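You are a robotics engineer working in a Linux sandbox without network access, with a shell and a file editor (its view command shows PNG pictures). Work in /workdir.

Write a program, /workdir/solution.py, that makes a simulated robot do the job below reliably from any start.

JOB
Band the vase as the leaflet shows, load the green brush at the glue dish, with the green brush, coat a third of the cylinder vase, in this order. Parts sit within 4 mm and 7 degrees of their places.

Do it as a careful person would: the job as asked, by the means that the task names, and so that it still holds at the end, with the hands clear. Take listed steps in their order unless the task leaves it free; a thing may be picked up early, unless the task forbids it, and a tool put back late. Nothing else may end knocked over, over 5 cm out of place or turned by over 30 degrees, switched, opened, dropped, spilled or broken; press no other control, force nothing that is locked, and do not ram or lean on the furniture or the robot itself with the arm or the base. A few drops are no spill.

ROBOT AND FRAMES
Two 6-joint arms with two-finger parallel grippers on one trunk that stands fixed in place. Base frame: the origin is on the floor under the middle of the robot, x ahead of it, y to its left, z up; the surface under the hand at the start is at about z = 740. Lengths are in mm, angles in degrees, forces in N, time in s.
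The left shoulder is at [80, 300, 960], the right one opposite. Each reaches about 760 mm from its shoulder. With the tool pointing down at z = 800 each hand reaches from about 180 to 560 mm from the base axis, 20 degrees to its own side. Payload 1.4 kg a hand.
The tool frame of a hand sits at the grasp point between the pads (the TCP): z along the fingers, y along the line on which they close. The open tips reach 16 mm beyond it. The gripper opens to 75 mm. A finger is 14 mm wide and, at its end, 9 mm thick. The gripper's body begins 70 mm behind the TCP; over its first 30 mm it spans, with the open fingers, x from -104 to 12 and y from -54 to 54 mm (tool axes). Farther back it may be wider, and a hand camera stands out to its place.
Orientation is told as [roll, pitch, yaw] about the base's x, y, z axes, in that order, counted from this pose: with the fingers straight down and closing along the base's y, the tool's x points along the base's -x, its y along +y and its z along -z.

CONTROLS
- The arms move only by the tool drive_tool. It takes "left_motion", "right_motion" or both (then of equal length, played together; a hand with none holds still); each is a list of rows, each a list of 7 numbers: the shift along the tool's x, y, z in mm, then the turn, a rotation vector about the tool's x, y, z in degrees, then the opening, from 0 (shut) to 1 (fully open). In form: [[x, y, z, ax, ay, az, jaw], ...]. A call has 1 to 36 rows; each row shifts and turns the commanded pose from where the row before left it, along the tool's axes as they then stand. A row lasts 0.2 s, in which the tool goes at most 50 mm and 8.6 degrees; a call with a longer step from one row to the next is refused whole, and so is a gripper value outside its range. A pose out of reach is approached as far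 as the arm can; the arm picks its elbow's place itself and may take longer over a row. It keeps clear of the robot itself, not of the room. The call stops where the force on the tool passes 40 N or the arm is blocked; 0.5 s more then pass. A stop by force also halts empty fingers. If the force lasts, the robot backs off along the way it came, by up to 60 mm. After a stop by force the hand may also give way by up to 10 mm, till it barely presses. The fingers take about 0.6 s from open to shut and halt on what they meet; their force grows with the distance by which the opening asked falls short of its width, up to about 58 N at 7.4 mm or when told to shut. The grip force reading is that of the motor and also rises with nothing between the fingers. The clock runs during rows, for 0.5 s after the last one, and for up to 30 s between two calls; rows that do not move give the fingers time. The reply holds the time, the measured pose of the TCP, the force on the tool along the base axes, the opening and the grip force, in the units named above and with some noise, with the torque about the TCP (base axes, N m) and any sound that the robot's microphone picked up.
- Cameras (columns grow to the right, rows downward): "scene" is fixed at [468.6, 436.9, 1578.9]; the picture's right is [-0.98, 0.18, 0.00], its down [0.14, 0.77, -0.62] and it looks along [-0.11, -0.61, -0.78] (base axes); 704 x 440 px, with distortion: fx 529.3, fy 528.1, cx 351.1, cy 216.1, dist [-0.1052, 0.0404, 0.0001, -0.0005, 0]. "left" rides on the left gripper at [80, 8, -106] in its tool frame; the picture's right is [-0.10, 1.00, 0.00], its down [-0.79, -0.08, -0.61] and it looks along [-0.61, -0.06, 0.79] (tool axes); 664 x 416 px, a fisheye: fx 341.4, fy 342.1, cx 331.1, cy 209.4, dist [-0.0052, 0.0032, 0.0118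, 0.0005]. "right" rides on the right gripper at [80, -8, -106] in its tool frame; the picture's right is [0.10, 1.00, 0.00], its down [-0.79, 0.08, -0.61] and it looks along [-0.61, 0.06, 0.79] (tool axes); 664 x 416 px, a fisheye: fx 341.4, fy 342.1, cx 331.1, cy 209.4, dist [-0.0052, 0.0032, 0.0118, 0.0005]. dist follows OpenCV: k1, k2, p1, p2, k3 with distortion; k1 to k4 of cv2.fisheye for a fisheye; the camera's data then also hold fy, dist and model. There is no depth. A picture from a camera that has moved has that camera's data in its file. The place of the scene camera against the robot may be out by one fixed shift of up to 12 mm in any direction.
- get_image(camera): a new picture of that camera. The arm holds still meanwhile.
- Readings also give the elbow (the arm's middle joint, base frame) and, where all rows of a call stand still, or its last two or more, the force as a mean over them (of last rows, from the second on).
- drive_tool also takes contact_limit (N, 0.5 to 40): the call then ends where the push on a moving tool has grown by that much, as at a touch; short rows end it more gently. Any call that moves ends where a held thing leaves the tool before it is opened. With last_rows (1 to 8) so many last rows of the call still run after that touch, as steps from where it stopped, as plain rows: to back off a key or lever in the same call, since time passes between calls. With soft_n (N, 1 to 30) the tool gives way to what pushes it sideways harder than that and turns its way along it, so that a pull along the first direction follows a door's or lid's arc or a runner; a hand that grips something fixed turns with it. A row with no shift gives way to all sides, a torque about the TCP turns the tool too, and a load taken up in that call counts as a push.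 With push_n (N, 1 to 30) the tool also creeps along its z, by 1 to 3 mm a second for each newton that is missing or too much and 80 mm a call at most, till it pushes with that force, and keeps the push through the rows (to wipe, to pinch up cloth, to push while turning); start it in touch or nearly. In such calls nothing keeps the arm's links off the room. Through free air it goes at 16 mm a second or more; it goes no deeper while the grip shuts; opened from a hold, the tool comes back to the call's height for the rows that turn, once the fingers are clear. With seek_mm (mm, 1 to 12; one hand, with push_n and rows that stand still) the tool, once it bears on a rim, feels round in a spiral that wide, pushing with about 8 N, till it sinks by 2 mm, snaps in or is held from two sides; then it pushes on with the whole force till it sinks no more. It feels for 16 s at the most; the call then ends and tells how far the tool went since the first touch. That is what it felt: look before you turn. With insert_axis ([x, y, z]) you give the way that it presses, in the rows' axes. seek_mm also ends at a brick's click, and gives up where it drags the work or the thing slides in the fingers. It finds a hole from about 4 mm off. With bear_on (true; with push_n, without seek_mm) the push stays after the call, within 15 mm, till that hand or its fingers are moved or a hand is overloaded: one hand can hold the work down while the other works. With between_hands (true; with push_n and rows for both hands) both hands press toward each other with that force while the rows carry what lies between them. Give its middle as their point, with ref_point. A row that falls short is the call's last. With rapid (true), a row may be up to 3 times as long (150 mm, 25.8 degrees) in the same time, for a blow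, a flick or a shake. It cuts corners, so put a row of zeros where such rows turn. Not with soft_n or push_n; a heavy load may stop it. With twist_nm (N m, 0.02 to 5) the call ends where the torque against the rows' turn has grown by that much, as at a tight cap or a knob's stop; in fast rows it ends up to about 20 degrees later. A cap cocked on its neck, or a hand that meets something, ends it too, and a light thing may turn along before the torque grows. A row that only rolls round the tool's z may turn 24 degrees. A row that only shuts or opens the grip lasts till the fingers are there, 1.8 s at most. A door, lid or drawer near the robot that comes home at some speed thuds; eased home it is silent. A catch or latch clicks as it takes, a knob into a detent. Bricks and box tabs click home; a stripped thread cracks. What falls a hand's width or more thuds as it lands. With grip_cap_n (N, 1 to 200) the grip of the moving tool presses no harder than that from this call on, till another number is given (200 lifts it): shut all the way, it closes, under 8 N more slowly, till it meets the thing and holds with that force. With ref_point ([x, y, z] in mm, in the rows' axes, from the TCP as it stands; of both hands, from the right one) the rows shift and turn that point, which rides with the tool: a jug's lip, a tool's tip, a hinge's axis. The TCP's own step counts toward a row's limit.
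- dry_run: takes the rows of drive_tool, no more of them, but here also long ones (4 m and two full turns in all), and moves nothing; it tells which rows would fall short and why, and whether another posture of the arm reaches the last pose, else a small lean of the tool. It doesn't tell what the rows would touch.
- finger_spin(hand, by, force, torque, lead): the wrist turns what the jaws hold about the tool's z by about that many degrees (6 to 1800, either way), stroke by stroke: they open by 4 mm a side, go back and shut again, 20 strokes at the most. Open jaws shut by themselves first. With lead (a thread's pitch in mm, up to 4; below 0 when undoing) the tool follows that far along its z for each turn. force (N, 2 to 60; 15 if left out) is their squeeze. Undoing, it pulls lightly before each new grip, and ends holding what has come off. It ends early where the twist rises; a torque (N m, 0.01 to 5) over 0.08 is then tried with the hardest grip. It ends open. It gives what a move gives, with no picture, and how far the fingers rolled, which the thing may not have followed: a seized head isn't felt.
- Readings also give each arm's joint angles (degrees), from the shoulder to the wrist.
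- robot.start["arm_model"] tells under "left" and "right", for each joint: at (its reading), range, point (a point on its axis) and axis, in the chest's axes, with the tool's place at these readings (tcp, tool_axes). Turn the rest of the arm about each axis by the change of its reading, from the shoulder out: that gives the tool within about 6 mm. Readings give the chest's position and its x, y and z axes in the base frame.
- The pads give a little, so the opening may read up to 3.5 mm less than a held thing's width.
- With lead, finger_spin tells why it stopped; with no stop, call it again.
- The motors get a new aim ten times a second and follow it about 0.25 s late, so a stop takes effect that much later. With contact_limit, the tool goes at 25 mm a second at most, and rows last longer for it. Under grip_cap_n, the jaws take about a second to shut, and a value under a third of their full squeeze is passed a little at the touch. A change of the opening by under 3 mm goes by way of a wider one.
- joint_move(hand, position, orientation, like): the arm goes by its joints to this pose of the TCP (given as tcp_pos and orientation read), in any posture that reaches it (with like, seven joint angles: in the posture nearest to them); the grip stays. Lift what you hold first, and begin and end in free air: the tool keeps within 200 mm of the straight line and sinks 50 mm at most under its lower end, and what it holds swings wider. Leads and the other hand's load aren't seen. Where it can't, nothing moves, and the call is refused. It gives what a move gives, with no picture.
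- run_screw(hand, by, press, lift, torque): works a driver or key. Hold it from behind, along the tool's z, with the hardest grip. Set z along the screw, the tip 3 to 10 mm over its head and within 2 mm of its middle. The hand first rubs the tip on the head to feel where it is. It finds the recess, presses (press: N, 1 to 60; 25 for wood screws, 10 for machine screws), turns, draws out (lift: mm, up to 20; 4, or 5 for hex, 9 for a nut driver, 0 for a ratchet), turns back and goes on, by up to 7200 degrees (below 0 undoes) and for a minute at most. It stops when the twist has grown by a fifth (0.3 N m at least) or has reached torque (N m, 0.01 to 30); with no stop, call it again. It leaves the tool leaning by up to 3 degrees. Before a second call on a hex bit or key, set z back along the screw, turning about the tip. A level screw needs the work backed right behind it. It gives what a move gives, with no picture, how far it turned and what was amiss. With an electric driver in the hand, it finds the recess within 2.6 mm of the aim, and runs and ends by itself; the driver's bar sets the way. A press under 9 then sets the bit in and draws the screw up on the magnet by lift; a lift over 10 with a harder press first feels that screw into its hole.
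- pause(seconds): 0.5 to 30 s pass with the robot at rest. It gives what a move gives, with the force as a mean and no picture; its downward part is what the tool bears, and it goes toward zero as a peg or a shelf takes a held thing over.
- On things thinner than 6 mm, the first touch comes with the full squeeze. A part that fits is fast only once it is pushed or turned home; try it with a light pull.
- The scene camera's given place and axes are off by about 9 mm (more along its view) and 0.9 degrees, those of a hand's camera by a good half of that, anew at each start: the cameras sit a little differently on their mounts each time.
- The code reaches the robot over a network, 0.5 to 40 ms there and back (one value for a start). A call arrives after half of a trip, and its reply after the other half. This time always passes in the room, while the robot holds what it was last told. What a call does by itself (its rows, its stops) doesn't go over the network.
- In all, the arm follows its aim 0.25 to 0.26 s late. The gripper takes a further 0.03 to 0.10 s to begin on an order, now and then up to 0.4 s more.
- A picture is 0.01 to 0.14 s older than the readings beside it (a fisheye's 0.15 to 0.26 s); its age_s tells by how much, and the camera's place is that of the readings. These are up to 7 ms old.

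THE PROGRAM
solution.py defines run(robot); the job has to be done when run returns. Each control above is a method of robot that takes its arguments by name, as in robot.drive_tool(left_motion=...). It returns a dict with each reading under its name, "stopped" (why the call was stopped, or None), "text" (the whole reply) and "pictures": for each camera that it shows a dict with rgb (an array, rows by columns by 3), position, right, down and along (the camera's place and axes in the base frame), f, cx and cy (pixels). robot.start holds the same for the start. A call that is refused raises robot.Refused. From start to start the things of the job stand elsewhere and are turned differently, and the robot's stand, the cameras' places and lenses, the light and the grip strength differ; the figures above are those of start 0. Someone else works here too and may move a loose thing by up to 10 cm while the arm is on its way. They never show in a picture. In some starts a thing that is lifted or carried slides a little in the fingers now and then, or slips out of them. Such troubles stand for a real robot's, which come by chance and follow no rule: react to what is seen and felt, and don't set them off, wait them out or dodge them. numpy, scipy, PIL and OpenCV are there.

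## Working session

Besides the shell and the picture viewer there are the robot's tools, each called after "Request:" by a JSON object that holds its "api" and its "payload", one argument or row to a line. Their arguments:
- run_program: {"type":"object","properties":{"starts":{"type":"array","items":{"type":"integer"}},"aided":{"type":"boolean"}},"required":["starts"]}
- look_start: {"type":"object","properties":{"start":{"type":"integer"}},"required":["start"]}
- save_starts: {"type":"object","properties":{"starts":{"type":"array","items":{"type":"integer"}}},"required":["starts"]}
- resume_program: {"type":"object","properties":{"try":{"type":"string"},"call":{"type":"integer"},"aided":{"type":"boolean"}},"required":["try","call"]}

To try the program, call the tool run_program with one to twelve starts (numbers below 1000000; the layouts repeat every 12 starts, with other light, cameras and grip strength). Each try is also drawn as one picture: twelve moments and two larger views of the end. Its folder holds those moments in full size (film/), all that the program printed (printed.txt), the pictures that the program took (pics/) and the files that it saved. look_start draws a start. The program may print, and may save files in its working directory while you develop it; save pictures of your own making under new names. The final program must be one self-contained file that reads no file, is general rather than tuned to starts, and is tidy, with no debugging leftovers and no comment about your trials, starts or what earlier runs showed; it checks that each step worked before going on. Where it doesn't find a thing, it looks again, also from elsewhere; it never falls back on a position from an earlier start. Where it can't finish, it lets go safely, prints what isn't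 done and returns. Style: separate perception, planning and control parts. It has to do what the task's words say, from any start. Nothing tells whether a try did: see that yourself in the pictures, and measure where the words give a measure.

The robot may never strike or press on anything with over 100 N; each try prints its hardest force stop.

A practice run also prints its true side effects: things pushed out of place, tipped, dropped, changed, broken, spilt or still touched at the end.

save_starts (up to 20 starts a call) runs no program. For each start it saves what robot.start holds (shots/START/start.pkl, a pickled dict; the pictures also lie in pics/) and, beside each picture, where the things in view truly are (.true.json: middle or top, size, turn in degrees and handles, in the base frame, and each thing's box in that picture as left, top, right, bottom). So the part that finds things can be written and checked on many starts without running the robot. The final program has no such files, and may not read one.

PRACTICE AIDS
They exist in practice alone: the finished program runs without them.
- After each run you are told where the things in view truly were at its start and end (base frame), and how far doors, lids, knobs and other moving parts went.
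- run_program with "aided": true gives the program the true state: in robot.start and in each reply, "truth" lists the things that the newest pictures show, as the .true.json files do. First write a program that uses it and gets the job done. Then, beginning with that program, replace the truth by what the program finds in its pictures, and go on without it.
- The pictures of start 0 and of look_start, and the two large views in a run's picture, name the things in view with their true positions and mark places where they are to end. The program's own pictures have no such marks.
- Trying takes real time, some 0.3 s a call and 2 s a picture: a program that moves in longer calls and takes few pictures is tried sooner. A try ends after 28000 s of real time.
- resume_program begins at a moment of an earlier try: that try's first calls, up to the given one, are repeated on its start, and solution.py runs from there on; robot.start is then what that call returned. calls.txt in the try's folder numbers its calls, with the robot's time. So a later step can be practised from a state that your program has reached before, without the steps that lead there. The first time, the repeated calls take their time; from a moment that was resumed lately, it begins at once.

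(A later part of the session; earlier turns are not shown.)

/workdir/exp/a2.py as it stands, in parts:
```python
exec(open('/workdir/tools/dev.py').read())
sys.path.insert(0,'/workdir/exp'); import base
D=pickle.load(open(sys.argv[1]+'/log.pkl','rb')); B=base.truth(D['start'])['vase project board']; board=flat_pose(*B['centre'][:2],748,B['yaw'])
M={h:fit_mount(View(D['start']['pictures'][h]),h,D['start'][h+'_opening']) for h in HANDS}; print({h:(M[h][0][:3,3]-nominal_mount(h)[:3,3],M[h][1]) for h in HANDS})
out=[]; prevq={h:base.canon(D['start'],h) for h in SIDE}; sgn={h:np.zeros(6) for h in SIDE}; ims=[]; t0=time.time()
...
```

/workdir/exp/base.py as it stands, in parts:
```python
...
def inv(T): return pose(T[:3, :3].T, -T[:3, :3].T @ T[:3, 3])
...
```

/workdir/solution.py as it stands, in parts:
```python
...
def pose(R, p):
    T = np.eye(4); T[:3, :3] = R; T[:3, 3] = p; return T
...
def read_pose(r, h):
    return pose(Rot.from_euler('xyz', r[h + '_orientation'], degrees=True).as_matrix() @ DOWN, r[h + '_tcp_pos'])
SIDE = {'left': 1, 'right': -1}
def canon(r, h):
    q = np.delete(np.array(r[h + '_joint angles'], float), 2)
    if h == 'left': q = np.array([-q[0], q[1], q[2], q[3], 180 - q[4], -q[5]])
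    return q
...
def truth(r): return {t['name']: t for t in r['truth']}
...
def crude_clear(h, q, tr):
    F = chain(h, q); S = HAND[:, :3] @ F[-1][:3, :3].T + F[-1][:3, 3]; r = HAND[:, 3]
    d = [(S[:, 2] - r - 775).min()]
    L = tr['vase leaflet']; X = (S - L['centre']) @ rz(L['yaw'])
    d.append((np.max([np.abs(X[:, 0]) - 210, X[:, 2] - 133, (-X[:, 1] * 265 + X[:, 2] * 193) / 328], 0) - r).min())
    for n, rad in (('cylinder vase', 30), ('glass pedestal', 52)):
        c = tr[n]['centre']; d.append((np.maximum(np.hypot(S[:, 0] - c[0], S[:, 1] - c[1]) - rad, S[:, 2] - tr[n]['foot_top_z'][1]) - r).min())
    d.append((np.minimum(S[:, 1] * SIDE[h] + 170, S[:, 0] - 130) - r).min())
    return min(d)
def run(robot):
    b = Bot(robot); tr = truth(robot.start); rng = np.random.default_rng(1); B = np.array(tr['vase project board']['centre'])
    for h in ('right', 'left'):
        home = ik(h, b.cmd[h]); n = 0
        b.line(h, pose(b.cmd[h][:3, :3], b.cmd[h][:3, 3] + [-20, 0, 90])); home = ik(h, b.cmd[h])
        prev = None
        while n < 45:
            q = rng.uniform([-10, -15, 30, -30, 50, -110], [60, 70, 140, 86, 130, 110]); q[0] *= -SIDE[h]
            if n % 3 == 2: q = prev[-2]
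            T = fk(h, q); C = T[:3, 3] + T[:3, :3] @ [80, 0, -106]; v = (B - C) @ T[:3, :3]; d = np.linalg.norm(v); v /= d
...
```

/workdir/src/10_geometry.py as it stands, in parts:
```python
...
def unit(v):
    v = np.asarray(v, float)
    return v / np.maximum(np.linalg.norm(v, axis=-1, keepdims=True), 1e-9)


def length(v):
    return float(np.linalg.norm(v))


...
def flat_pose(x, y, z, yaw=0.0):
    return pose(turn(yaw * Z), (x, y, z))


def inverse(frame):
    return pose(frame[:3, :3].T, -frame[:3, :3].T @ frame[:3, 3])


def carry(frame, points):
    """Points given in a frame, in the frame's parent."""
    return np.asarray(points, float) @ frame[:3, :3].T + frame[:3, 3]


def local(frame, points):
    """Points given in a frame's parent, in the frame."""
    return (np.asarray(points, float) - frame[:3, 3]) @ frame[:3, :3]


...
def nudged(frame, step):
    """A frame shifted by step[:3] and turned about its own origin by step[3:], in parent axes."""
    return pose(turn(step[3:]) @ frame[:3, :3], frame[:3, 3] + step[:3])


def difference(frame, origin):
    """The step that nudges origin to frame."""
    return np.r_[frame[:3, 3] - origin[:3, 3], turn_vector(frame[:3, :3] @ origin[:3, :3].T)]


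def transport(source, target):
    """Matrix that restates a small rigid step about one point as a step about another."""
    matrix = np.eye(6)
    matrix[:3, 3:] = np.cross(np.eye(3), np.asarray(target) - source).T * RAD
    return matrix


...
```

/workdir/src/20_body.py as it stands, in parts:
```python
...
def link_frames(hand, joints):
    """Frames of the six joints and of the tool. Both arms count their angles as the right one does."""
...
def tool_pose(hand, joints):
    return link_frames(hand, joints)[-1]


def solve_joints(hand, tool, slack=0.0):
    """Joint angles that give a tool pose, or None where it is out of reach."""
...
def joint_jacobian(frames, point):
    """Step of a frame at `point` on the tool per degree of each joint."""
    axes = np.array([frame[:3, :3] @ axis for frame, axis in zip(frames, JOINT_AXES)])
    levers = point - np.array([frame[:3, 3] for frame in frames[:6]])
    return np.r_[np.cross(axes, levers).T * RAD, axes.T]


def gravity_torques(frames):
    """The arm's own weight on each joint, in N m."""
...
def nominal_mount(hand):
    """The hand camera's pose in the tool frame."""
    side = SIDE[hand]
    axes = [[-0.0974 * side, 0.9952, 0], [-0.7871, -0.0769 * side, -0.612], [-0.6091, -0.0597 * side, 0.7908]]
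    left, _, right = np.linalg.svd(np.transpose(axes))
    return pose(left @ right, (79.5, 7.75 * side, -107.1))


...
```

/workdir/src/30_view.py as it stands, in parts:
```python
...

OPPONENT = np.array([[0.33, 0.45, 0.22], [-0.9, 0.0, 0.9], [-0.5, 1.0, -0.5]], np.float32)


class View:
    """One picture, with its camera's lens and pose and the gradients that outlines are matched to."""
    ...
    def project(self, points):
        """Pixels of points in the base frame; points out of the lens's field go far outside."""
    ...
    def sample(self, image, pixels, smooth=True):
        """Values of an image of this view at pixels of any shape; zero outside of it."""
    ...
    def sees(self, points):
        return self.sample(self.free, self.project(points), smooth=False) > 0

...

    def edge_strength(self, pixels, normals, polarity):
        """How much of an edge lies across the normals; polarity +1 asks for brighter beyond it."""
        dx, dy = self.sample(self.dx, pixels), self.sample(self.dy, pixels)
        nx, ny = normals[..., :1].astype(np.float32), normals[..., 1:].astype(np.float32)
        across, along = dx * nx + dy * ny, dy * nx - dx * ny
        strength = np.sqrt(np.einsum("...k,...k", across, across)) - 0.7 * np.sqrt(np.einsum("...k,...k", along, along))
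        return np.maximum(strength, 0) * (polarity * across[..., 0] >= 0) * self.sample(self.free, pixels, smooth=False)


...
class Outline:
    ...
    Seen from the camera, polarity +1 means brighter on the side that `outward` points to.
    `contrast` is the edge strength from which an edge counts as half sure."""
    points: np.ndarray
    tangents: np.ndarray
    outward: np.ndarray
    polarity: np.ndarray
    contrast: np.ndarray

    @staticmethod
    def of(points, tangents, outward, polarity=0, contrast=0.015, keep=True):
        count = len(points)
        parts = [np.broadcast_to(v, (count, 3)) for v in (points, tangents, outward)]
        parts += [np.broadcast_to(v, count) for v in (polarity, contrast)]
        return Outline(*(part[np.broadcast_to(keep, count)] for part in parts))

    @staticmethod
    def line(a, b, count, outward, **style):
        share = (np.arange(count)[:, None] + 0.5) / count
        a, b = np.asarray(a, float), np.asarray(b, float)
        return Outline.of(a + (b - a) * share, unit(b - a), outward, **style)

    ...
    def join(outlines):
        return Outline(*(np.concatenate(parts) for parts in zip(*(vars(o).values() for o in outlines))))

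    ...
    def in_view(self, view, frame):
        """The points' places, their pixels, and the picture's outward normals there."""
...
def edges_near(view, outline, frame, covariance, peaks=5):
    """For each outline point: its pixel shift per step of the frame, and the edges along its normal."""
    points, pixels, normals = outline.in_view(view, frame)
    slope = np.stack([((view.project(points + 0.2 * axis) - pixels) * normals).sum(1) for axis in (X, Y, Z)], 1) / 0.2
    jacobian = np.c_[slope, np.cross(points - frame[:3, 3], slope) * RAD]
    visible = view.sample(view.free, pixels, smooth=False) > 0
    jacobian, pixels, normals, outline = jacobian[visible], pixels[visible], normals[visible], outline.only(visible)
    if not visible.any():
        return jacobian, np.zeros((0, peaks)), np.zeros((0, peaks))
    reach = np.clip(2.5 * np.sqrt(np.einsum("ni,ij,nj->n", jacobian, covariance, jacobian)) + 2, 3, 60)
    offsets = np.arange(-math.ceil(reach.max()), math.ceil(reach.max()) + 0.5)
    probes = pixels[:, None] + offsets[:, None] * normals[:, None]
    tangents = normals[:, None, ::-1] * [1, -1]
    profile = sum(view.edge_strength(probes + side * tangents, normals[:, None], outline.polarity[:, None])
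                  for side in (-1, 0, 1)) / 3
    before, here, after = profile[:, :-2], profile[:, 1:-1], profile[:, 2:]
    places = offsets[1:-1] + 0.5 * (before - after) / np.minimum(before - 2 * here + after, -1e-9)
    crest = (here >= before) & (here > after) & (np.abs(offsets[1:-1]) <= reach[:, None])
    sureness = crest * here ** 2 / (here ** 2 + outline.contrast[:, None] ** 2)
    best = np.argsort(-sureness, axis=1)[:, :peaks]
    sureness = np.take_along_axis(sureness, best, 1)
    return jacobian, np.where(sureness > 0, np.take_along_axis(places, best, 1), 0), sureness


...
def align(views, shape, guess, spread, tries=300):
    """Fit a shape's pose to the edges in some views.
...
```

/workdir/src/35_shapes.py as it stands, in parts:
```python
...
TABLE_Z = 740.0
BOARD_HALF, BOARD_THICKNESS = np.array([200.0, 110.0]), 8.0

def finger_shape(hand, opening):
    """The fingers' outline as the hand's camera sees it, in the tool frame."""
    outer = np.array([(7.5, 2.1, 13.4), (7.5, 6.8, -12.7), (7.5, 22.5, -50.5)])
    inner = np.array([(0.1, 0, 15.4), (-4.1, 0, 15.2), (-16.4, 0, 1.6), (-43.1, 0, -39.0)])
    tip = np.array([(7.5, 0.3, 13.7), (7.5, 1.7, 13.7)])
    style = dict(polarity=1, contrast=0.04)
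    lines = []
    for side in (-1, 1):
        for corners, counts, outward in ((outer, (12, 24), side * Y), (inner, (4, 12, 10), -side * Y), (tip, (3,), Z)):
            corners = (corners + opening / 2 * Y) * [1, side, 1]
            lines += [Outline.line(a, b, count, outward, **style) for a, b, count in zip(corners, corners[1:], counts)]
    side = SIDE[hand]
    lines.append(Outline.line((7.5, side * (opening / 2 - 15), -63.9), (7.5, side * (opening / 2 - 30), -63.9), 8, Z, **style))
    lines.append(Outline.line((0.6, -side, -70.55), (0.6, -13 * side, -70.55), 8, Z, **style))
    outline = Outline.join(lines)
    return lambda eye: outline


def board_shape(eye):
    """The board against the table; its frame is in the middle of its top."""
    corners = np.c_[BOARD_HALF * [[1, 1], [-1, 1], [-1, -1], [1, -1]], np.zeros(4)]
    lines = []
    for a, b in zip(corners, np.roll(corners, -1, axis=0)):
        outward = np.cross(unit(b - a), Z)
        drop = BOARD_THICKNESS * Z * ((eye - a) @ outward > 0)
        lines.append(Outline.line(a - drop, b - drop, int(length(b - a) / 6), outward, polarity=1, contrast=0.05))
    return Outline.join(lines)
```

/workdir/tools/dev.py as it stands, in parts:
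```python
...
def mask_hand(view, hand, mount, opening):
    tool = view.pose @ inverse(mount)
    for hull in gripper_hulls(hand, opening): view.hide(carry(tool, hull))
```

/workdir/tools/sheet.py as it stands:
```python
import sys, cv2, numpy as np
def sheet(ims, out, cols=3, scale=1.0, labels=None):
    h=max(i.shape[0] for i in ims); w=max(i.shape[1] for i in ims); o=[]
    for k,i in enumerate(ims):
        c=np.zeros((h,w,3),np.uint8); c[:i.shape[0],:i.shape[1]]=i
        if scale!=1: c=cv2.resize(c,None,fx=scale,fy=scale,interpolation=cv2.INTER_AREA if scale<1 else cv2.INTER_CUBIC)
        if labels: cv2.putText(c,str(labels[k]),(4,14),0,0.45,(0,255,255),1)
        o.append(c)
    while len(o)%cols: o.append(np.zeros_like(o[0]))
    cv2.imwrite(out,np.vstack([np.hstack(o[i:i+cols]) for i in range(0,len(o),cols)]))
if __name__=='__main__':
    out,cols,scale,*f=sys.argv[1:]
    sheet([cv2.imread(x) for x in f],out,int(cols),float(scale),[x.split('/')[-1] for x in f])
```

View /workdir/viz/a.png

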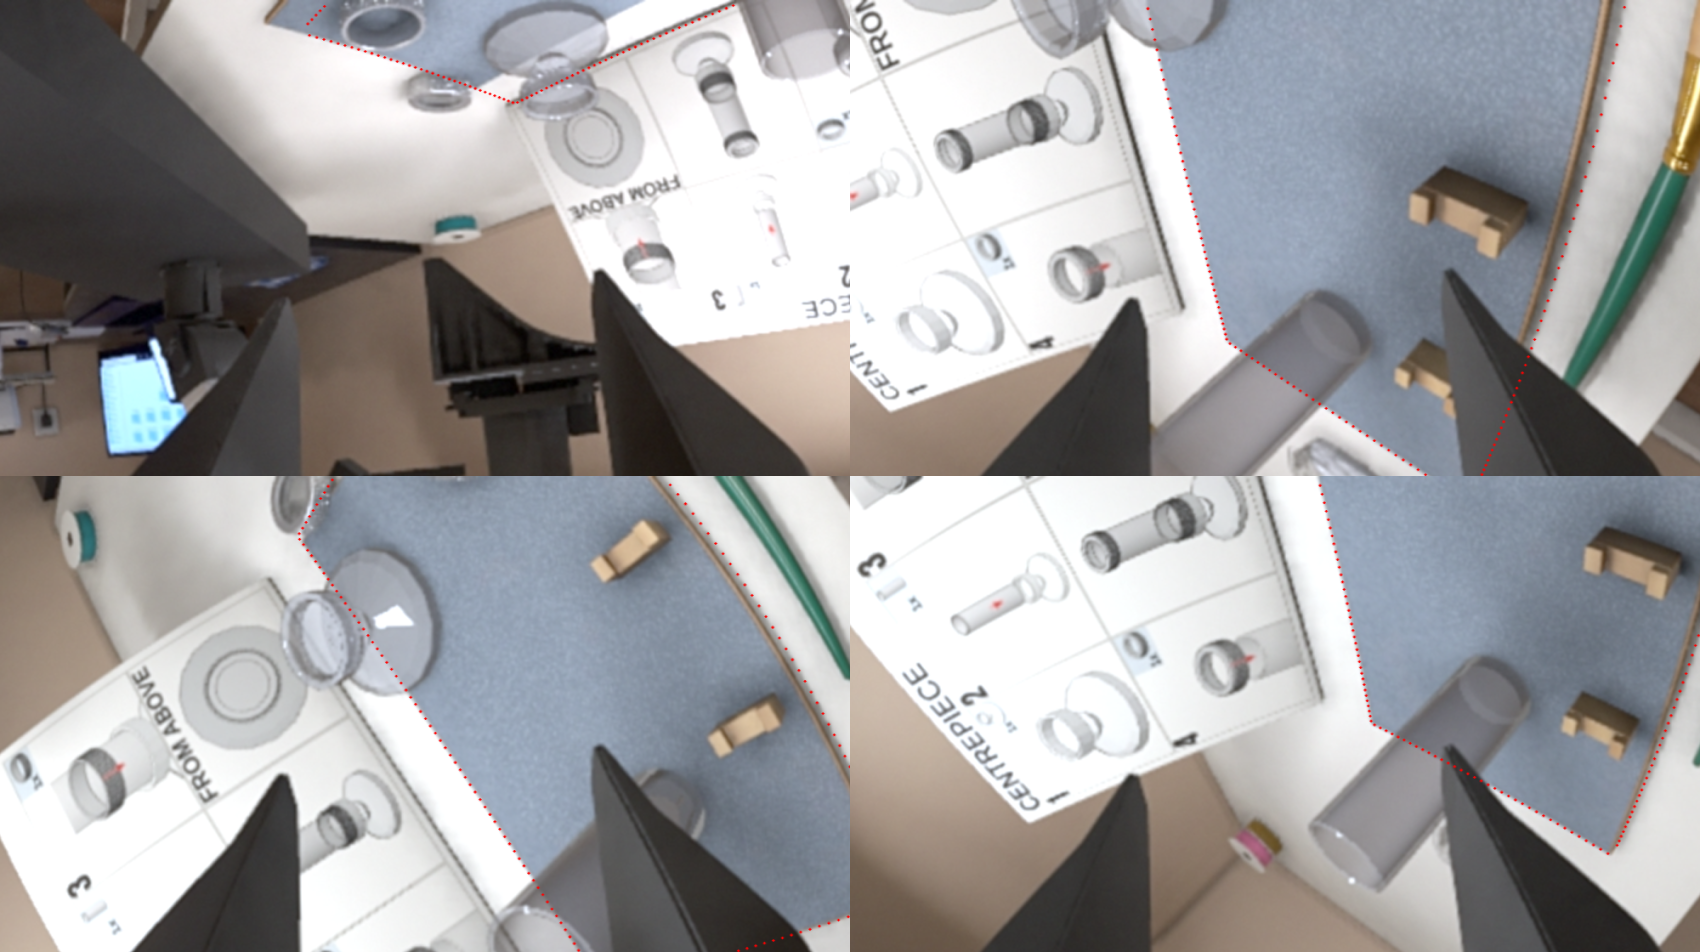

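```bash
cd /workdir; python3 - <<'EOF'
s=open('src/30_view.py').read()
a=s.index('    def edge_strength'); b=s.index('    @staticmethod\n    def line')
s=s[:a]+'''    def edge_strength(self, pixels, normals, change):
        """How much of an edge lies across the normals: of the given change of colour, or of any if that is zero."""
        dx, dy = self.sample(self.dx, pixels), self.sample(self.dy, pixels)
        nx, ny = normals[..., :1].astype(np.float32), normals[..., 1:].astype(np.float32)
        across, along = dx * nx + dy * ny, dy * nx - dx * ny
        any_change = np.sqrt(dot(across, across)) - 0.7 * np.sqrt(dot(along, along))
        this_change = dot(across, change) - 0.7 * np.abs(dot(along, change))
        strength = np.where(change.any(axis=-1), this_change, any_change)
        return np.maximum(strength, 0) * self.sample(self.free, pixels, smooth=False)


@dataclass
class Outline:
    """Points on a thing's visible edges, in its own frame.

    `change` is how the colour changes toward the side that `outward` points to, and `contrast` is
    the edge strength from which an edge counts as half sure."""
    points: np.ndarray
    tangents: np.ndarray
    outward: np.ndarray
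    change: np.ndarray
    contrast: np.ndarray

    @staticmethod
    def of(points, tangents, outward, change=ANY, contrast=0.015, keep=True):
        count = len(points)
        parts = [np.broadcast_to(v, (count, 3)) for v in (points, tangents, outward, change)]
        parts.append(np.broadcast_to(contrast, count))
        return Outline(*(part[np.broadcast_to(keep, count)] for part in parts))

'''+s[b:]
s=s.replace("outline.polarity[:, None]","outline.change[:, None]")
s=s.replace("[-0.5, 1.0, -0.5]], np.float32)\n","[-0.5, 1.0, -0.5]], np.float32)\nANY, BRIGHTER, BLUER, GREENER = np.zeros(3), X, Y, Z\n")
open('src/30_view.py','w').write(s)
s=open('src/10_geometry.py').read()
s=s.replace('def length(v):','def dot(a, b):\n    return np.einsum("...k,...k", a, b)\n\n\ndef length(v):')
open('src/10_geometry.py','w').write(s)
s=open('src/35_shapes.py').read()
s=s.replace("polarity=1, contrast=0.04","change=BRIGHTER, contrast=0.04")
a=s.index('        drop = BOARD'); b=s.index('    return Outline.join(lines)\n',a)
s=s[:a]+'''        count = int(length(b - a) / 7)
        lines.append(Outline.line(a, b, count, outward, change=-BLUER, contrast=0.02))
        drop = BOARD_THICKNESS * Z * ((eye - a) @ outward > 0)
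        lines.append(Outline.line(a - drop, b - drop, count, outward, change=BRIGHTER, contrast=0.09))
'''+s[b:]
open('src/35_shapes.py','w').write(s)
EOF
cat >> tools/dev.py <<'EOF'
def fit_params(make, p, groups, sig, rounds=4, width=(2, 1.2, 0.8, 0.7, 0.7, 0.7, 0.7, 0.7)):
    """make(p)->shape; groups: list of [views, pose, spread]; joint fit of shape parameters."""
    p = np.array(p, float); p0 = p.copy(); n = len(p); sig = np.broadcast_to(sig, n)
    for it in range(rounds):
        H = np.diag(1 / sig ** 2.); bb = (p0 - p) / sig ** 2; sup = []; poses = []
        for views, guess, spread in groups:
            cov = np.diag(np.square(spread)) if np.ndim(spread) == 1 else spread
            m = align(views, make(p), guess, cov, 100); sup.append(m.support); poses.append(m.pose); A = []; y = []
            for v in views:
                eye = local(m.pose, v.eye); out = make(p)(eye); pts, px, nr = out.in_view(v, m.pose); vis = v.sees(pts)
                if vis.sum() < 3: continue
                J, pl, su = edges_near(v, out, m.pose, np.zeros((6, 6))); vote = su * np.exp(-.5 * (pl / width[it]) ** 2); j = vote.argmax(1); w = np.sqrt(vote.max(1)); r = pl[np.arange(len(j)), j]
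                try: Jp = np.stack([((v.project(carry(m.pose, make(p + 1e-4 * e)(eye).points)) - px) * nr).sum(1)[vis] / 1e-4 for e in np.eye(n)], 1)
                except ValueError: continue
                A.append(np.c_[Jp, J] * w[:, None]); y.append(r * w)
            if not A: continue
            A = np.vstack(A); y = np.concatenate(y); N = A.T @ A / .6 ** 2; b = A.T @ y / .6 ** 2; P = np.linalg.inv(cov + 1e-6 * np.eye(6)); N[n:, n:] += P; b[n:] -= P @ difference(m.pose, guess)
            K = N[:n, n:] @ np.linalg.inv(N[n:, n:]); H += N[:n, :n] - K @ N[n:, :n]; bb += b[:n] - K @ b[n:]
        p = p + np.linalg.solve(H, bb); print(it, 'support', np.percentile(sup, [0, 10, 50, 90]), p)
    return p, poses
EOF
python3 exp/a2.py runs/007_start7; cat > exp/f2.py <<'EOF'
exec(open('/workdir/tools/dev.py').read())
D=pickle.load(open('runs/007_start7/log.pkl','rb')); O=pickle.load(open('runs/007_start7/poses.pkl','rb')); board=flat_pose(445,-14,748,-135)
def make(p):
    def shape(eye):
        lines=[]
        for k,(sx,sy) in enumerate(([1,1],[-1,1],[-1,-1],[1,-1])):
            C=lambda e,z: np.c_[(np.array([200+p[0]+e,110-p[0]+e]))*np.array([[1,1],[-1,1],[-1,-1],[1,-1],[1,1]])[k:k+2],[z,z]]
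            a,b=C(0,0); out=np.cross(unit(b-a),Z); near=(eye-a)@out>0; n=57 if k%2==0 else 31
            lines.append(Outline.line(*C(p[1] if near else p[2],p[5] if near else 0),n,out,change=-BLUER,contrast=.02))
            lines.append(Outline.line(*(C(p[3],p[4]) if near else C(0,0)),n,out,change=BRIGHTER,contrast=.09))
        return Outline.join(lines)
    return shape
G=[]
for o in O:
    if o['sd'][:3].max()<2:
        v=View(D['log'][o['k']]['pictures'][o['h']]); mask_hand(v,o['h'],o['mount'],75); v.pose=o['T']; G.append([[v],board,[3,3,3,1,1,1]])
fit_params(make,[0,0,0,0,-8,0],G,2,4)
EOF
python3 exp/f2.py; sed -i "s/for parts in (\['off'.*/for parts in (['dir'],['dir','flex'],['dir','flex','base'],['dir','flex','base','len','sin']):/; s/in(4,8)/in(6,)/" exp/a3.py; python3 exp/a3.py runs/007_start7
```

```text
{'left': (array([-2.94, -1.16,  2.68]), 0.8263597739216061), 'right': (array([ 3.53,  0.36, -6.67]), 0.830824546628751)}
5 [0.52 0.52 0.56 0.6 ] 17.093196630477905
0 support [0.52 0.52 0.56 0.61] [ 0.4  -0.14 -0.73  1.58 -5.1  -1.63]
1 support [0.55 0.55 0.6  0.63] [ 0.52 -0.71 -0.81  2.08 -6.52 -0.75]
2 support [0.56 0.57 0.6  0.67] [ 0.61 -0.87 -0.79  2.04 -6.36 -1.39]
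3 support [0.56 0.57 0.6  0.68] [ 0.67 -0.76 -0.78  2.18 -6.25 -1.4 ]
left ['dir'] chi [0.12 0.12 0.12 0.12] rms [0. 0. 0. 0. 0. 0.] 1
left ['dir', 'flex'] chi [0.14 0.14 0.14 0.14] rms [0. 0. 0. 0. 0. 0.] 1
left ['dir', 'flex', 'base'] chi [0.09 0.09 0.09 0.09] rms [0. 0. 0. 0. 0. 0.] 1
[[-1.35 -0.31  0.38 -0.53 -0.75  0.28]
 [ 0.07  0.05 -0.02  0.05 -0.05 -0.01]
 [-0.02 -0.01 -0.01  0.   -0.01  0.02]
 [ 0.08  0.02  0.02  0.03  0.05 -0.02]
 [ 0.   -0.43  0.39 -0.11 -0.01  0.  ]
 [-2.08 -0.59 -0.77  0.14 -0.23 -0.34]]
[]
left ['dir', 'flex', 'base', 'len', 'sin'] chi [0.07 0.07 0.07 0.07] rms [0. 0. 0. 0. 0. 0.] 1
right ['dir'] chi [0.52 0.73 1.5  2.58] rms [1.4  2.59 0.78 0.06 0.02 0.08] 4
right ['dir', 'flex'] chi [0.49 0.73 1.45 2.35] rms [1.31 2.46 0.83 0.07 0.05 0.07] 4
right ['dir', 'flex', 'base'] chi [0.53 0.71 1.3  2.06] rms [1.17 2.36 0.71 0.04 0.06 0.05] 4
[[ 0.09  0.17  0.27  0.43  0.81 -3.81]
 [ 0.46 -0.08  0.1  -0.36  0.31 -0.13]
 [ 0.01 -0.    0.05 -0.01  0.01  0.02]
 [-0.01 -0.08  0.02 -0.03 -0.05 -0.17]
 [ 0.    0.14 -0.13  0.64 -0.05  0.  ]
 [ 0.87 -0.12  5.49  0.46 -0.17  0.02]]
[]
right ['dir', 'flex', 'base', 'len', 'sin'] chi [0.54 0.61 1.13 1.96] rms [1.11 2.37 0.81 0.02 0.07 0.03] 4
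```

```bash
cd /workdir; cat > exp/a6.py <<'EOF'
exec(open('/workdir/tools/dev.py').read())
D=pickle.load(open('runs/007_start7/log.pkl','rb'))
im=D['log'][244]['pictures']['left']['rgb']; v=View(D['log'][244]['pictures']['left'])
np.set_printoptions(precision=2,linewidth=250)
for name,y,x0,x1 in (('far',150,235,262),('near',60,492,520)):
    print(name); print(im[y,x0:x1].T); print((v.colour[y,x0:x1].T*100).round().astype(int)); print((v.dx[y,x0:x1].T*100).round().astype(int))
cv2.imwrite('viz/a.png',cv2.resize(np.hstack([im[120:180,225:285],im[30:90,475:535]])[...,::-1],None,fx=8,fy=8,interpolation=cv2.INTER_NEAREST))
EOF
python3 exp/a6.py
```

```text
far
[[156 155 154 153 148 145 155 171 185 194 198 197 195 195 196 196 194 194 194 194 193 194 194 195 194 192 190]
 [148 148 148 146 142 138 148 163 176 183 187 186 185 184 184 184 184 184 184 183 183 184 184 184 182 180 178]
 [137 137 135 134 130 126 134 149 161 168 171 170 168 167 168 169 168 168 168 167 167 167 168 169 168 166 163]]
[[ 84  84  84  83  81  80  84  92  99 104 106 106 105 105 105 105 105 105 105 104 104 105 105 105 104 103 101]
 [  1   1   1   1   1   1   0   0   0   0   0   0  -1  -1  -1   0   0   0   0   0   0   0   0   0   0  -1  -1]
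 [  0   1   1   1   1   1   1   1   1   1   0   1   1   1   1   1   1   1   1   1   1   1   1   0   0   0   0]]
[[ 0  0 -1 -1 -1  2  6  6  6  4  2  0  0  0  0  0  0  0  0  0  0  0  0 -1 -1 -2 -3]
 [ 0  0  0  0  0  0  0  0  0  0  0  0  0  0  0  0  0  0  0  0  0  0  0  0  0  0  0]
 [ 0  0  0  0  0  0  0  0  0  0  0  0  0  0  0  0  0  0  0  0  0  0  0  0  0  0  0]]
near
[[105 103 104 103 100 100 101 101 103 113 128 134 111  88  99 116 121 133 151 169 181 187 191 193 195 198 197 197]
 [109 107 108 106 103 104 104 102 100 101 107 108  87  69  86 107 113 125 143 160 172 178 181 182 185 187 186 186]
 [115 112 113 112 108 109 108 104  98  91  89  86  66  53  72  96 102 114 131 147 157 162 166 167 169 171 170 170]]
[[ 62  61  62  61  59  59  59  58  58  59  62  61  52  43  50  60  65  72  81  90  97 101 103 104 105 106 106 106]
 [ 13  13  13  13  12  12  11   8   3  -4 -10 -14 -14 -12  -8  -4  -2  -1   0   0   0   0   0   0   0   0   0   0]
 [ -1  -1  -1  -1  -1  -1  -1  -1  -1  -1  -1  -1  -1   0   0   0   0   0   0   0   1   1   1   0   0   0   0   0]]
[[  0   0   0  -1  -1   0  -1  -1   0   2   1  -6 -10  -1   9  10   8   9  10   9   6   3   2   1   1   1   0   0]
 [  0   0   0   0  -1  -1  -3  -5  -7  -8  -6  -3   1   4   5   4   2   1   0   0   0   0   0   0   0   0   0   0]
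 [  0   0   0   0   0   0   0   0   0   0   0   0   0   0   0   0   0   0   0   0   0   0   0   0   0   0   0   0]]
```

View /workdir/viz/a.png

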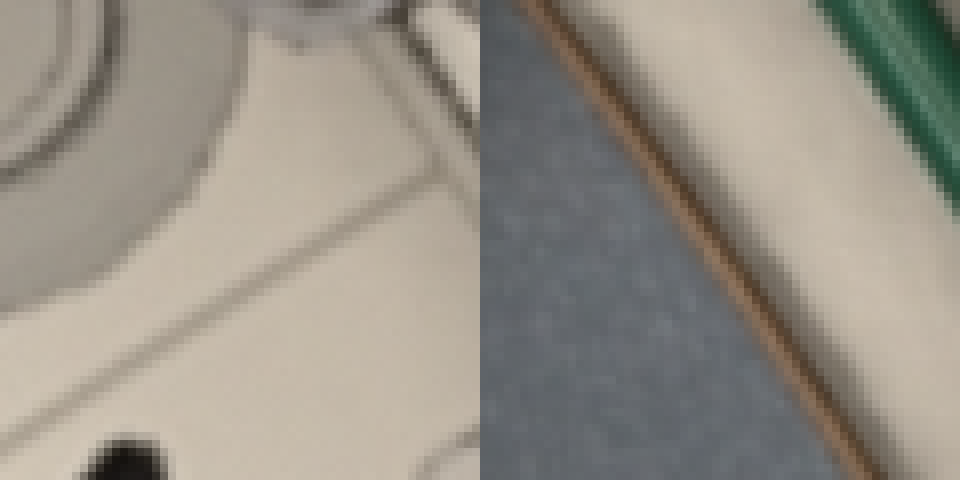

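```bash
cd /workdir; python3 - <<'EOF'
s=open('src/35_shapes.py').read()
a=s.index('def board_shape')
s=s[:a]+'''def board_shape(eye):
    """The edge of the board's blue felt; its frame is in the middle of the felt."""
    corners = np.c_[FELT_HALF * [[1, 1], [-1, 1], [-1, -1], [1, -1]], np.zeros(4)]
    return Outline.join([Outline.line(a, b, int(length(b - a) / 6), np.cross(unit(b - a), Z), change=-BLUER, contrast=0.015)
                         for a, b in zip(corners, np.roll(corners, -1, axis=0))])

'''
s=s.replace("BOARD_HALF, BOARD_THICKNESS = np.array([200.0, 110.0]), 8.0","BOARD_Z, BOARD_HALF, FELT_HALF = 748.0, np.array([200.0, 110.0]), np.array([198.0, 108.0])")
open('src/35_shapes.py','w').write(s)
EOF
cat > exp/f2.py <<'EOF'
exec(open('/workdir/tools/dev.py').read())
D=pickle.load(open('runs/007_start7/log.pkl','rb')); O=pickle.load(open('runs/007_start7/poses.pkl','rb')); board=flat_pose(445,-14,748,-135)
def make(p):
    def shape(eye):
        lines=[]
        for k in range(4):
            C=lambda e,z: np.c_[(np.array([198+p[0]+e,108-p[0]*.545+e]))*np.array([[1,1],[-1,1],[-1,-1],[1,-1],[1,1]])[k:k+2],[z,z]]
            a,b=C(0,0); out=np.cross(unit(b-a),Z); near=(eye-a)@out>0; n=57 if k%2==0 else 31
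            lines.append(Outline.line(*C(p[1] if near else 0,0),n,out,change=-BLUER,contrast=.015))
        return Outline.join(lines)
    return shape
G=[]
for o in O:
    if o['sd'][:3].max()<2:
        v=View(D['log'][o['k']]['pictures'][o['h']]); mask_hand(v,o['h'],o['mount'],75); v.pose=o['T']; G.append([[v],board,[3,3,3,1,1,1]])
fit_params(make,[0,0],G,2,2)
EOF
python3 exp/a2.py runs/007_start7; python3 exp/f2.py; python3 exp/a3.py runs/007_start7
```

```text
{'left': (array([-2.94, -1.16,  2.68]), 0.8263597739216061), 'right': (array([ 3.53,  0.36, -6.67]), 0.830824546628751)}
95 [0.52 0.6  0.67 0.7 ] 11.630516529083252
0 support [0.55 0.56 0.67 0.77] [0.54 1.31]
1 support [0.55 0.57 0.68 0.78] [0.58 1.32]
left ['dir'] chi [1.14 1.38 1.83 2.2 ] rms [1.15 1.94 1.69 0.23 0.22 0.13] 26
left ['dir', 'flex'] chi [0.95 1.31 1.68 2.  ] rms [1.42 2.27 1.45 0.27 0.23 0.15] 26
left ['dir', 'flex', 'base'] chi [0.76 1.07 1.4  1.79] rms [1.26 1.93 0.93 0.22 0.17 0.14] 26
[[ -0.15   0.55   0.24  -1.92   0.67   1.  ]
 [  0.64   0.07  -1.22  -0.02  -0.13   0.03]
 [ -0.11   0.03  -0.01  -0.01  -0.03   0.13]
 [ -0.14  -0.     0.02  -0.06  -0.09  -0.22]
 [  0.     0.03  -0.16   0.66   1.02   0.  ]
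 [-10.8    3.37  -0.79   0.15  -0.91  -0.04]]
[]
left ['dir', 'flex', 'base', 'len', 'sin'] chi [0.72 0.95 1.22 1.37] rms [1.16 1.96 0.91 0.21 0.15 0.13] 26
right ['dir'] chi [1.25 1.92 2.36 2.77] rms [3.18 3.19 1.64 0.46 0.52 0.16] 38
right ['dir', 'flex'] chi [1.1  1.57 2.23 2.62] rms [3.13 2.95 1.69 0.43 0.5  0.16] 38
right ['dir', 'flex', 'base'] chi [0.96 1.57 2.23 2.52] rms [3.14 3.   1.63 0.43 0.48 0.17] 38
[[ 0.06  0.75 -0.13  1.03  0.39 -3.54]
 [ 1.38 -0.46 -1.25 -0.15 -0.03 -0.01]
 [ 0.02  0.02  0.02 -0.01  0.   -0.02]
 [-0.12 -0.06 -0.01 -0.09 -0.08 -0.19]
 [ 0.    0.02 -0.08  0.59  1.03  0.  ]
 [ 2.34  2.45  2.14 -0.27 -0.65  0.02]]
[(26, 3.5, 0.66)]
right ['dir', 'flex', 'base', 'len', 'sin'] chi [0.93 1.35 1.91 2.37] rms [3.03 2.94 1.66 0.42 0.49 0.15] 38
```

```bash
cd /workdir; cat > exp/f2.py <<'EOF'
exec(open('/workdir/tools/dev.py').read())
D=pickle.load(open('runs/007_start7/log.pkl','rb')); O=pickle.load(open('runs/007_start7/poses.pkl','rb')); board=flat_pose(445,-14,748,-135)
def make(p):
    def shape(eye):
        lines=[]
        for k in range(4):
            C=lambda e,z: np.c_[(np.array([200+p[0]+e,110-p[0]*.545+e]))*np.array([[1,1],[-1,1],[-1,-1],[1,-1],[1,1]])[k:k+2],[z,z]]
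            a,b=C(0,0); out=np.cross(unit(b-a),Z); near=(eye-a)@out>-.1*eye[2]; n=57 if k%2==0 else 31
            if near: lines.append(Outline.line(*C(p[1],p[2]),n,out,change=-BLUER,contrast=.015))
            else: lines.append(Outline.line(*C(0,p[3]),n,out,change=BRIGHTER,contrast=.04))
        return Outline.join(lines)
    return shape
G=[]
for o in O:
    if o['sd'][:3].max()<2:
        v=View(D['log'][o['k']]['pictures'][o['h']]); mask_hand(v,o['h'],o['mount'],75); v.pose=o['T']; G.append([[v],board,[3,3,3,1,1,1]])
fit_params(make,[0,-1.5,0,0],G,[2,2,.01,2],3)
EOF
python3 exp/f2.py
```

```text
0 support [0.65 0.74 0.8  0.85] [ 0.14 -2.44 -0.    0.63]
1 support [0.65 0.74 0.8  0.86] [ 0.17 -2.49 -0.    0.59]
2 support [0.65 0.73 0.8  0.86] [ 0.17 -2.51 -0.    0.6 ]
```

```bash
cd /workdir; python3 - <<'EOF'
s=open('src/35_shapes.py').read()
a=s.index('def board_shape')
s=s[:a]+'''def rectangle_sides(half):
    corners = np.c_[np.multiply(half, [[1, 1], [-1, 1], [-1, -1], [1, -1]]), np.zeros(4)]
    return [(a, b, np.cross(unit(b - a), Z)) for a, b in zip(corners, np.roll(corners, -1, axis=0))]


def board_shape(eye):
    """The board's far edges against the table and the near edges of its felt; the frame is on its top."""
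    lines = []
    for a, b, outward in rectangle_sides(BOARD_HALF):
        count = int(length(b - a) / 6)
        if (eye - a) @ outward > -0.1 * eye[2]:
            inset = BOARD_RIM * outward
            lines.append(Outline.line(a - inset, b - inset, count, outward, change=-BLUER, contrast=0.015))
        else:
            lines.append(Outline.line(a, b, count, outward, change=unit(BRIGHTER - BLUER), contrast=0.04))
    return Outline.join(lines)

'''
s=s.replace("BOARD_Z, BOARD_HALF, FELT_HALF = 748.0, np.array([200.0, 110.0]), np.array([198.0, 108.0])","BOARD_Z, BOARD_HALF, BOARD_RIM = 748.0, np.array([200.0, 110.0]), 2.2")
open('src/35_shapes.py','w').write(s)
EOF
python3 exp/a2.py runs/007_start7; python3 exp/a3.py runs/007_start7
```

```text
{'left': (array([-2.94, -1.16,  2.68]), 0.8263597739216061), 'right': (array([ 3.53,  0.36, -6.67]), 0.830824546628751)}
99 [0.51 0.71 0.77 0.8 ] 12.110375165939331
left ['dir'] chi [1.04 1.34 1.66 2.78] rms [0.99 1.01 1.48 0.22 0.2  0.12] 27
left ['dir', 'flex'] chi [0.96 1.33 1.76 2.33] rms [1.02 1.24 1.48 0.25 0.21 0.14] 27
left ['dir', 'flex', 'base'] chi [0.74 1.1  1.45 2.18] rms [1.08 1.06 1.22 0.23 0.19 0.12] 27
[[ -0.15   0.64   0.11  -2.03   0.66   1.02]
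 [  0.79   0.02  -2.32  -0.03  -0.15   0.05]
 [ -0.1    0.03  -0.    -0.    -0.02   0.14]
 [ -0.14  -0.02   0.01  -0.07  -0.09  -0.21]
 [  0.     0.03  -0.1    0.46   0.87   0.  ]
 [-10.36   2.65  -0.14   0.15  -0.88  -0.04]]
[(270, 25.2, 0.54), (272, 23.5, 0.52), (274, 23.5, 0.51), (285, 23.5, 0.51)]
left ['dir', 'flex', 'base', 'len', 'sin'] chi [0.74 1.   1.29 1.89] rms [1.1  0.97 1.25 0.22 0.18 0.12] 27
right ['dir'] chi [1.17 1.51 2.03 2.58] rms [2.49 1.58 1.02 0.2  0.39 0.18] 38
right ['dir', 'flex'] chi [0.93 1.28 1.94 2.41] rms [2.51 1.42 1.06 0.19 0.39 0.18] 38
right ['dir', 'flex', 'base'] chi [0.96 1.18 1.87 2.14] rms [2.5  1.44 0.99 0.19 0.37 0.18] 38
[[ 0.09  0.7  -0.04  1.02  0.4  -3.42]
 [ 0.72 -0.3  -1.92 -0.1   0.08 -0.04]
 [ 0.03  0.02  0.02 -0.01  0.   -0.  ]
 [-0.13 -0.06  0.01 -0.07 -0.1  -0.18]
 [ 0.    0.02 -0.09  0.55  0.91  0.  ]
 [ 2.94  2.3   2.28 -0.22 -0.63  0.02]]
[(26, 4.1, 0.63), (30, 3.3, 0.63)]
right ['dir', 'flex', 'base', 'len', 'sin'] chi [0.83 1.15 1.46 1.89] rms [2.33 1.32 0.98 0.18 0.35 0.16] 38
```

```bash
cd /workdir
cat > src/40_calibration.py <<'EOF'

# ======================================================================================
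# Perception: where the hands and cameras truly are
# ======================================================================================

BACKLASH = np.array([0.135, 0.04, 0.0, 0.07, 0.095, 0.2])
JOINT_FLEX = np.array([0.0, 0.0, -0.05, 0.5, 0.9, 0.0])
ARM_SPREAD = np.array([1.0, 1.0, 1.0, 2.0, 2.0, 2.8,        # the joints' zeros
                       0.0, 0.1, 0.15, 0.3, 0.3, 0.0,       # their flex, per N m
                       1.0, 1.0, 1.0, 0.35, 0.35, 0.35,     # the camera on its mount
                       5.0, 4.0, 3.0, 0.4, 0.6, 0.1]) + 1e-3  # the arm on the trunk
SCENE_SPREAD = np.array([9.0, 9.0, 10.0, 0.6, 0.6, 0.6])
POSTURE_SPREAD = np.array([0.6, 0.6, 0.6, 0.12, 0.12, 0.12])
PIXEL_SPREAD = 1.0


@dataclass
class Posture:
    """An arm as its motors read, and on which side of its backlash (-1 to 1) each joint rests."""
    hand: str
    joints: np.ndarray
    side: np.ndarray = field(default_factory=lambda: np.zeros(6))
    opening: float = FULL_OPENING


class Calibration:
    """A Kalman filter over the arms' hidden errors, the scene camera's, and the board's place."""
    PART = {"left": slice(0, 24), "right": slice(24, 48), "scene": slice(48, 54), "board": slice(54, 57)}

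    def __init__(self):
        self.state = np.zeros(57)
        self.covariance = np.diag(np.r_[ARM_SPREAD, ARM_SPREAD, SCENE_SPREAD, 10, 10, 2.5] ** 2)
        self.mount = {hand: nominal_mount(hand) for hand in HANDS}
        self.mount_support = dict.fromkeys(HANDS, 0.0)

    @property
    def board(self):
        x, y, yaw = self.state[self.PART["board"]]
        return flat_pose(x, y, BOARD_Z, yaw)

    def tool(self, posture):
        """The true pose of the tool."""
        zeros, flex, mount, trunk = self.state[self.PART[posture.hand]].reshape(4, 6)
        torques = gravity_torques(link_frames(posture.hand, posture.joints))
        frames = link_frames(posture.hand, posture.joints + zeros + (JOINT_FLEX + flex) * torques - BACKLASH * posture.side)
        foot = pose(position=frames[0][:3, 3])
        camera = self.mount[posture.hand]
        return nudged(foot, trunk) @ inverse(foot) @ frames[-1] @ nudged(camera, mount) @ inverse(camera)

    def joints_for(self, hand, tool, side=np.zeros(6), slack=0.0):
        """The motor angles that truly put the tool at a pose, or None."""
        read = tool
        for _ in range(3):
            joints = solve_joints(hand, read, slack + 8)
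            if joints is None:
                return None
            read = tool_pose(hand, joints) @ inverse(self.tool(Posture(hand, joints, side))) @ tool
        return solve_joints(hand, read, slack)

    def camera(self, view, posture):
        """A camera's expected pose, and its step per unit of each number of the state."""
        slopes = np.zeros((6, len(self.state)))
        if posture is None:
            slopes[:, self.PART["scene"]] = np.eye(6)
            return nudged(view.given, self.state[self.PART["scene"]]), slopes
        camera = self.tool(posture) @ self.mount[posture.hand]
        frames = link_frames(posture.hand, posture.joints)
        joints = joint_jacobian(frames, camera[:3, 3])
        slopes[:, self.PART[posture.hand]] = np.c_[joints, joints * gravity_torques(frames), np.kron(np.eye(2), frames[-1][:3, :3]),
                                                   transport(frames[0][:3, 3], camera[:3, 3])]
        return camera, slopes

    def find_mount(self, view, posture):
        """Learn where the camera sits on the hand from how it sees the fingers."""
        view.pose = nominal_mount(posture.hand)
        about = transport(view.eye, np.zeros(3))
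        covariance = about @ np.diag(np.square([4.5, 3.5, 5.0, 0.3, 0.05, 0.3])) @ about.T
        match = align([view], finger_shape(posture.hand, posture.opening), pose(), covariance, 900)
        if match.support > self.mount_support[posture.hand]:
            self.mount[posture.hand] = inverse(match.pose) @ view.pose
            self.mount_support[posture.hand] = match.support

    def learn(self, view, posture, least_support=0.5):
        """Match the board in a view, update the state from it and set the view's true pose."""
        view.pose, slopes = self.camera(view, posture)
        board = self.board
        about = transport(view.eye, board[:3, 3])
        seeming = -about @ slopes
        seeming[[0, 1, 5], np.arange(54, 57)] = 1
        own = np.diag(POSTURE_SPREAD ** 2) * (posture is not None)
        expected = seeming @ self.covariance @ seeming.T + about @ own @ about.T
        loose = np.trace(expected[:3, :3]) > 40
        match = align([view], board_shape, board, expected * 1.5, 1500 if loose else 100)
        if match.support < least_support or match.seen < (70 if loose else 30):
            return False
        step = difference(match.pose, board)
        gain = np.linalg.solve(np.eye(6) + match.information @ expected / PIXEL_SPREAD ** 2, match.information / PIXEL_SPREAD ** 2)
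        pull = np.linalg.solve(expected * 1.5 + 1e-6 * np.eye(6), step)
        pull = pull + gain @ (step - expected @ pull)
        if pull @ expected @ pull > 40:
            return False
        self.state = self.state + self.covariance @ seeming.T @ pull
        self.covariance = self.covariance - self.covariance @ seeming.T @ gain @ seeming @ self.covariance
        view.pose = nudged(self.camera(view, posture)[0], -own @ about.T @ pull)
        return True

    def doubt(self, view, posture, point):
        """Standard deviation, in mm, of where a view puts a point relative to the board."""
        camera, slopes = self.camera(view, posture)
        slopes = transport(camera[:3, 3], point)[:3] @ slopes
        slopes[:, 54:] -= transport(self.board[:3, 3], point)[:3, [0, 1, 5]]
        return math.sqrt(np.trace(slopes @ self.covariance @ slopes.T))

EOF
cat > exp/c1.py <<'EOF'
exec(open('/workdir/tools/dev.py').read())
sys.path.insert(0,'/workdir/exp'); import base
def calibrate(run, verbose=False):
    D=pickle.load(open(run+'/log.pkl','rb')); B=base.truth(D['start'])['vase project board']; C=Calibration(); C.state[54:]=B['centre'][:2]+[B['yaw']]
    C.covariance[54:,54:]=np.eye(3)*.1
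    for h in HANDS: C.find_mount(View(D['start']['pictures'][h]),Posture(h,None,None,D['start'][h+'_opening']))
    prevq={h:base.canon(D['start'],h) for h in SIDE}; sgn={h:np.zeros(6) for h in SIDE}; out=[]
    for k,e in enumerate(D['log']):
        if e['kind']=='move':
            for h in SIDE: q=base.canon(e,h); sgn[h]=np.clip(sgn[h]+(q-prevq[h])/0.5,-1,1); prevq[h]=q
        if e['kind']!='pic' or e['cam']=='scene': continue
        h=e['cam']; v=View(e['pictures'][h]); P=Posture(h,solve_joints(h,read_pose(e['state'],h),10),sgn[h].copy(),e['state'][h+'_opening'])
        mask_hand(v,h,C.mount[h],P.opening); pred=C.camera(v,P)[0]; ok=C.learn(v,P); c=C.board[:3,3]
        if verbose and (k<20 or 160<k<180 or not ok): print(k,h,ok,difference(v.pose,pred),carry(v.pose,local(pred,c))-c,round(C.doubt(v,P,c),1))
        out.append((v,P,k))
    for v,P,k in out: v.ok=C.learn(v,P); v.k=k; v.posture=P
    print(C.state[:48].reshape(-1,6),C.state[54:])
    return [o[0] for o in out], base.truth(D['start']), C
if __name__=='__main__':
    V,tr,C=calibrate('runs/007_start7',True); print(sum(v.ok for v in V))
    ims=[]
    for name,zs,R in (('glass pedestal',(742,820),60),('wide rhinestone band',(742,780),40),('cylinder vase',(742,900),40)):
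        c=np.array(tr[name]['centre']); a=np.arange(0,360,10)*RAD; rad=np.c_[np.cos(a),np.sin(a),0*a]; tan=np.cross(Z,rad)
        r=np.arange(5,R,.5); z=np.arange(*zs,.5); E=np.zeros((len(z),len(r))); n=0
        for v in V:
            if not v.ok or length(v.eye-c)>330 or not v.sees(c[None])[0]: continue
            P=c*[1,1,0]+r[None,:,None,None]*rad+z[:,None,None,None]*Z; u=v.project(P); t=unit(v.project(P+.5*tan)-u); s=v.edge_strength(u,t[...,::-1]*[1,-1],ANY); E+=(s/(s+.03)).mean(-1); n+=1
        E=E/E.max(); im=cv2.resize(cv2.applyColorMap((255*E[::-1]**1.5).astype(np.uint8),cv2.COLORMAP_INFERNO),None,fx=3,fy=3,interpolation=cv2.INTER_CUBIC); ims.append(im)
        pk=np.argwhere((E==maximum_filter(E,5))&(E>.5)); print(name,n,[(float(r[j]),float(z[i]-748),round(float(E[i,j]),2)) for i,j in pk])
    sheet(ims,'viz/a.png',3,0.8)
EOF
time python3 exp/c1.py
```

```text
2 right True [-3.16 -5.62 -1.67 -2.39 -0.28  3.32] [-6.22 -2.71 -3.63] 1.5
4 right True [-0.33 -0.1   1.81  0.36 -0.29 -0.18] [2.   1.67 3.66] 1.9
6 right True [-0.01 -0.22  0.06 -0.13 -0.1   0.08] [ 0.29 -0.44  0.29] 1.0
8 right True [ 1.44 -0.46  1.09 -0.24  0.1  -0.12] [ 1.38 -2.05 -0.1 ] 1.4
10 right True [ 0.44  0.87  1.44 -0.15  0.16 -0.23] [ 0.48 -0.34  0.53] 1.2
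12 right True [ 1.05  0.22  0.18  0.1  -0.    0.07] [0.84 0.92 0.52] 1.0
14 right True [ 1.24 -0.61 -2.04  0.28 -0.11 -0.03] [ 1.85  0.69 -1.31] 1.2
16 right True [-0.52 -0.52  0.8   0.01  0.04 -0.04] [-0.57 -0.57  0.74] 1.1
18 right True [-0.17  0.65 -0.81  0.1  -0.07  0.01] [ 0.12  1.07 -0.59] 0.9
178 left True [-1.05 -1.07  8.09 -0.83 -1.68 -1.6 ] [ 3.87 -6.41 11.12] 2.5
[[ -0.06   0.59   0.02  -1.95   0.63   1.24]
 [  0.     0.05  -0.06  -0.01  -0.23   0.  ]
 [  0.71  -0.46  -1.98  -0.09  -0.15  -0.05]
 [-10.97   2.76  -0.28   0.01  -0.98  -0.  ]
 [  0.05   0.76  -0.11   1.14   0.43  -3.4 ]
 [  0.     0.02  -0.06   0.05  -0.27   0.  ]
 [  0.7   -0.28  -1.64  -0.11   0.06  -0.05]
 [  1.89   2.24   1.32  -0.3   -0.69   0.  ]] [ 445.04  -14.03 -135.07]
99
glass pedestal 23 [(52.0, 3.0, 0.6), (51.5, 11.5, 0.83), (43.5, 16.0, 0.53), (29.0, 47.5, 0.92), (25.0, 52.0, 0.98), (26.5, 62.5, 1.0), (25.0, 64.5, 0.98), (31.0, 65.5, 0.92), (28.5, 68.5, 0.72)]
wide rhinestone band 41 [(29.0, 16.5, 0.83), (26.0, 20.5, 1.0), (29.5, 21.5, 0.91)]
cylinder vase 28 [(23.5, 1.0, 0.88), (25.5, 6.0, 1.0), (19.5, 6.5, 0.6), (22.0, 10.5, 0.98), (25.0, 13.5, 0.62), (25.5, 40.0, 0.52), (25.5, 44.0, 0.5), (26.0, 46.5, 0.5), (26.0, 49.5, 0.52), (25.5, 56.5, 0.51), (25.5, 61.5, 0.52), (25.5, 67.0, 0.51), (25.5, 70.0, 0.51), (25.5, 86.5, 0.53), (25.5, 90.5, 0.53), (25.5, 93.5, 0.52), (23.5, 146.0, 0.87)]
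real	0m48.212s
user	0m45.503s
sys	0m3.748s
```

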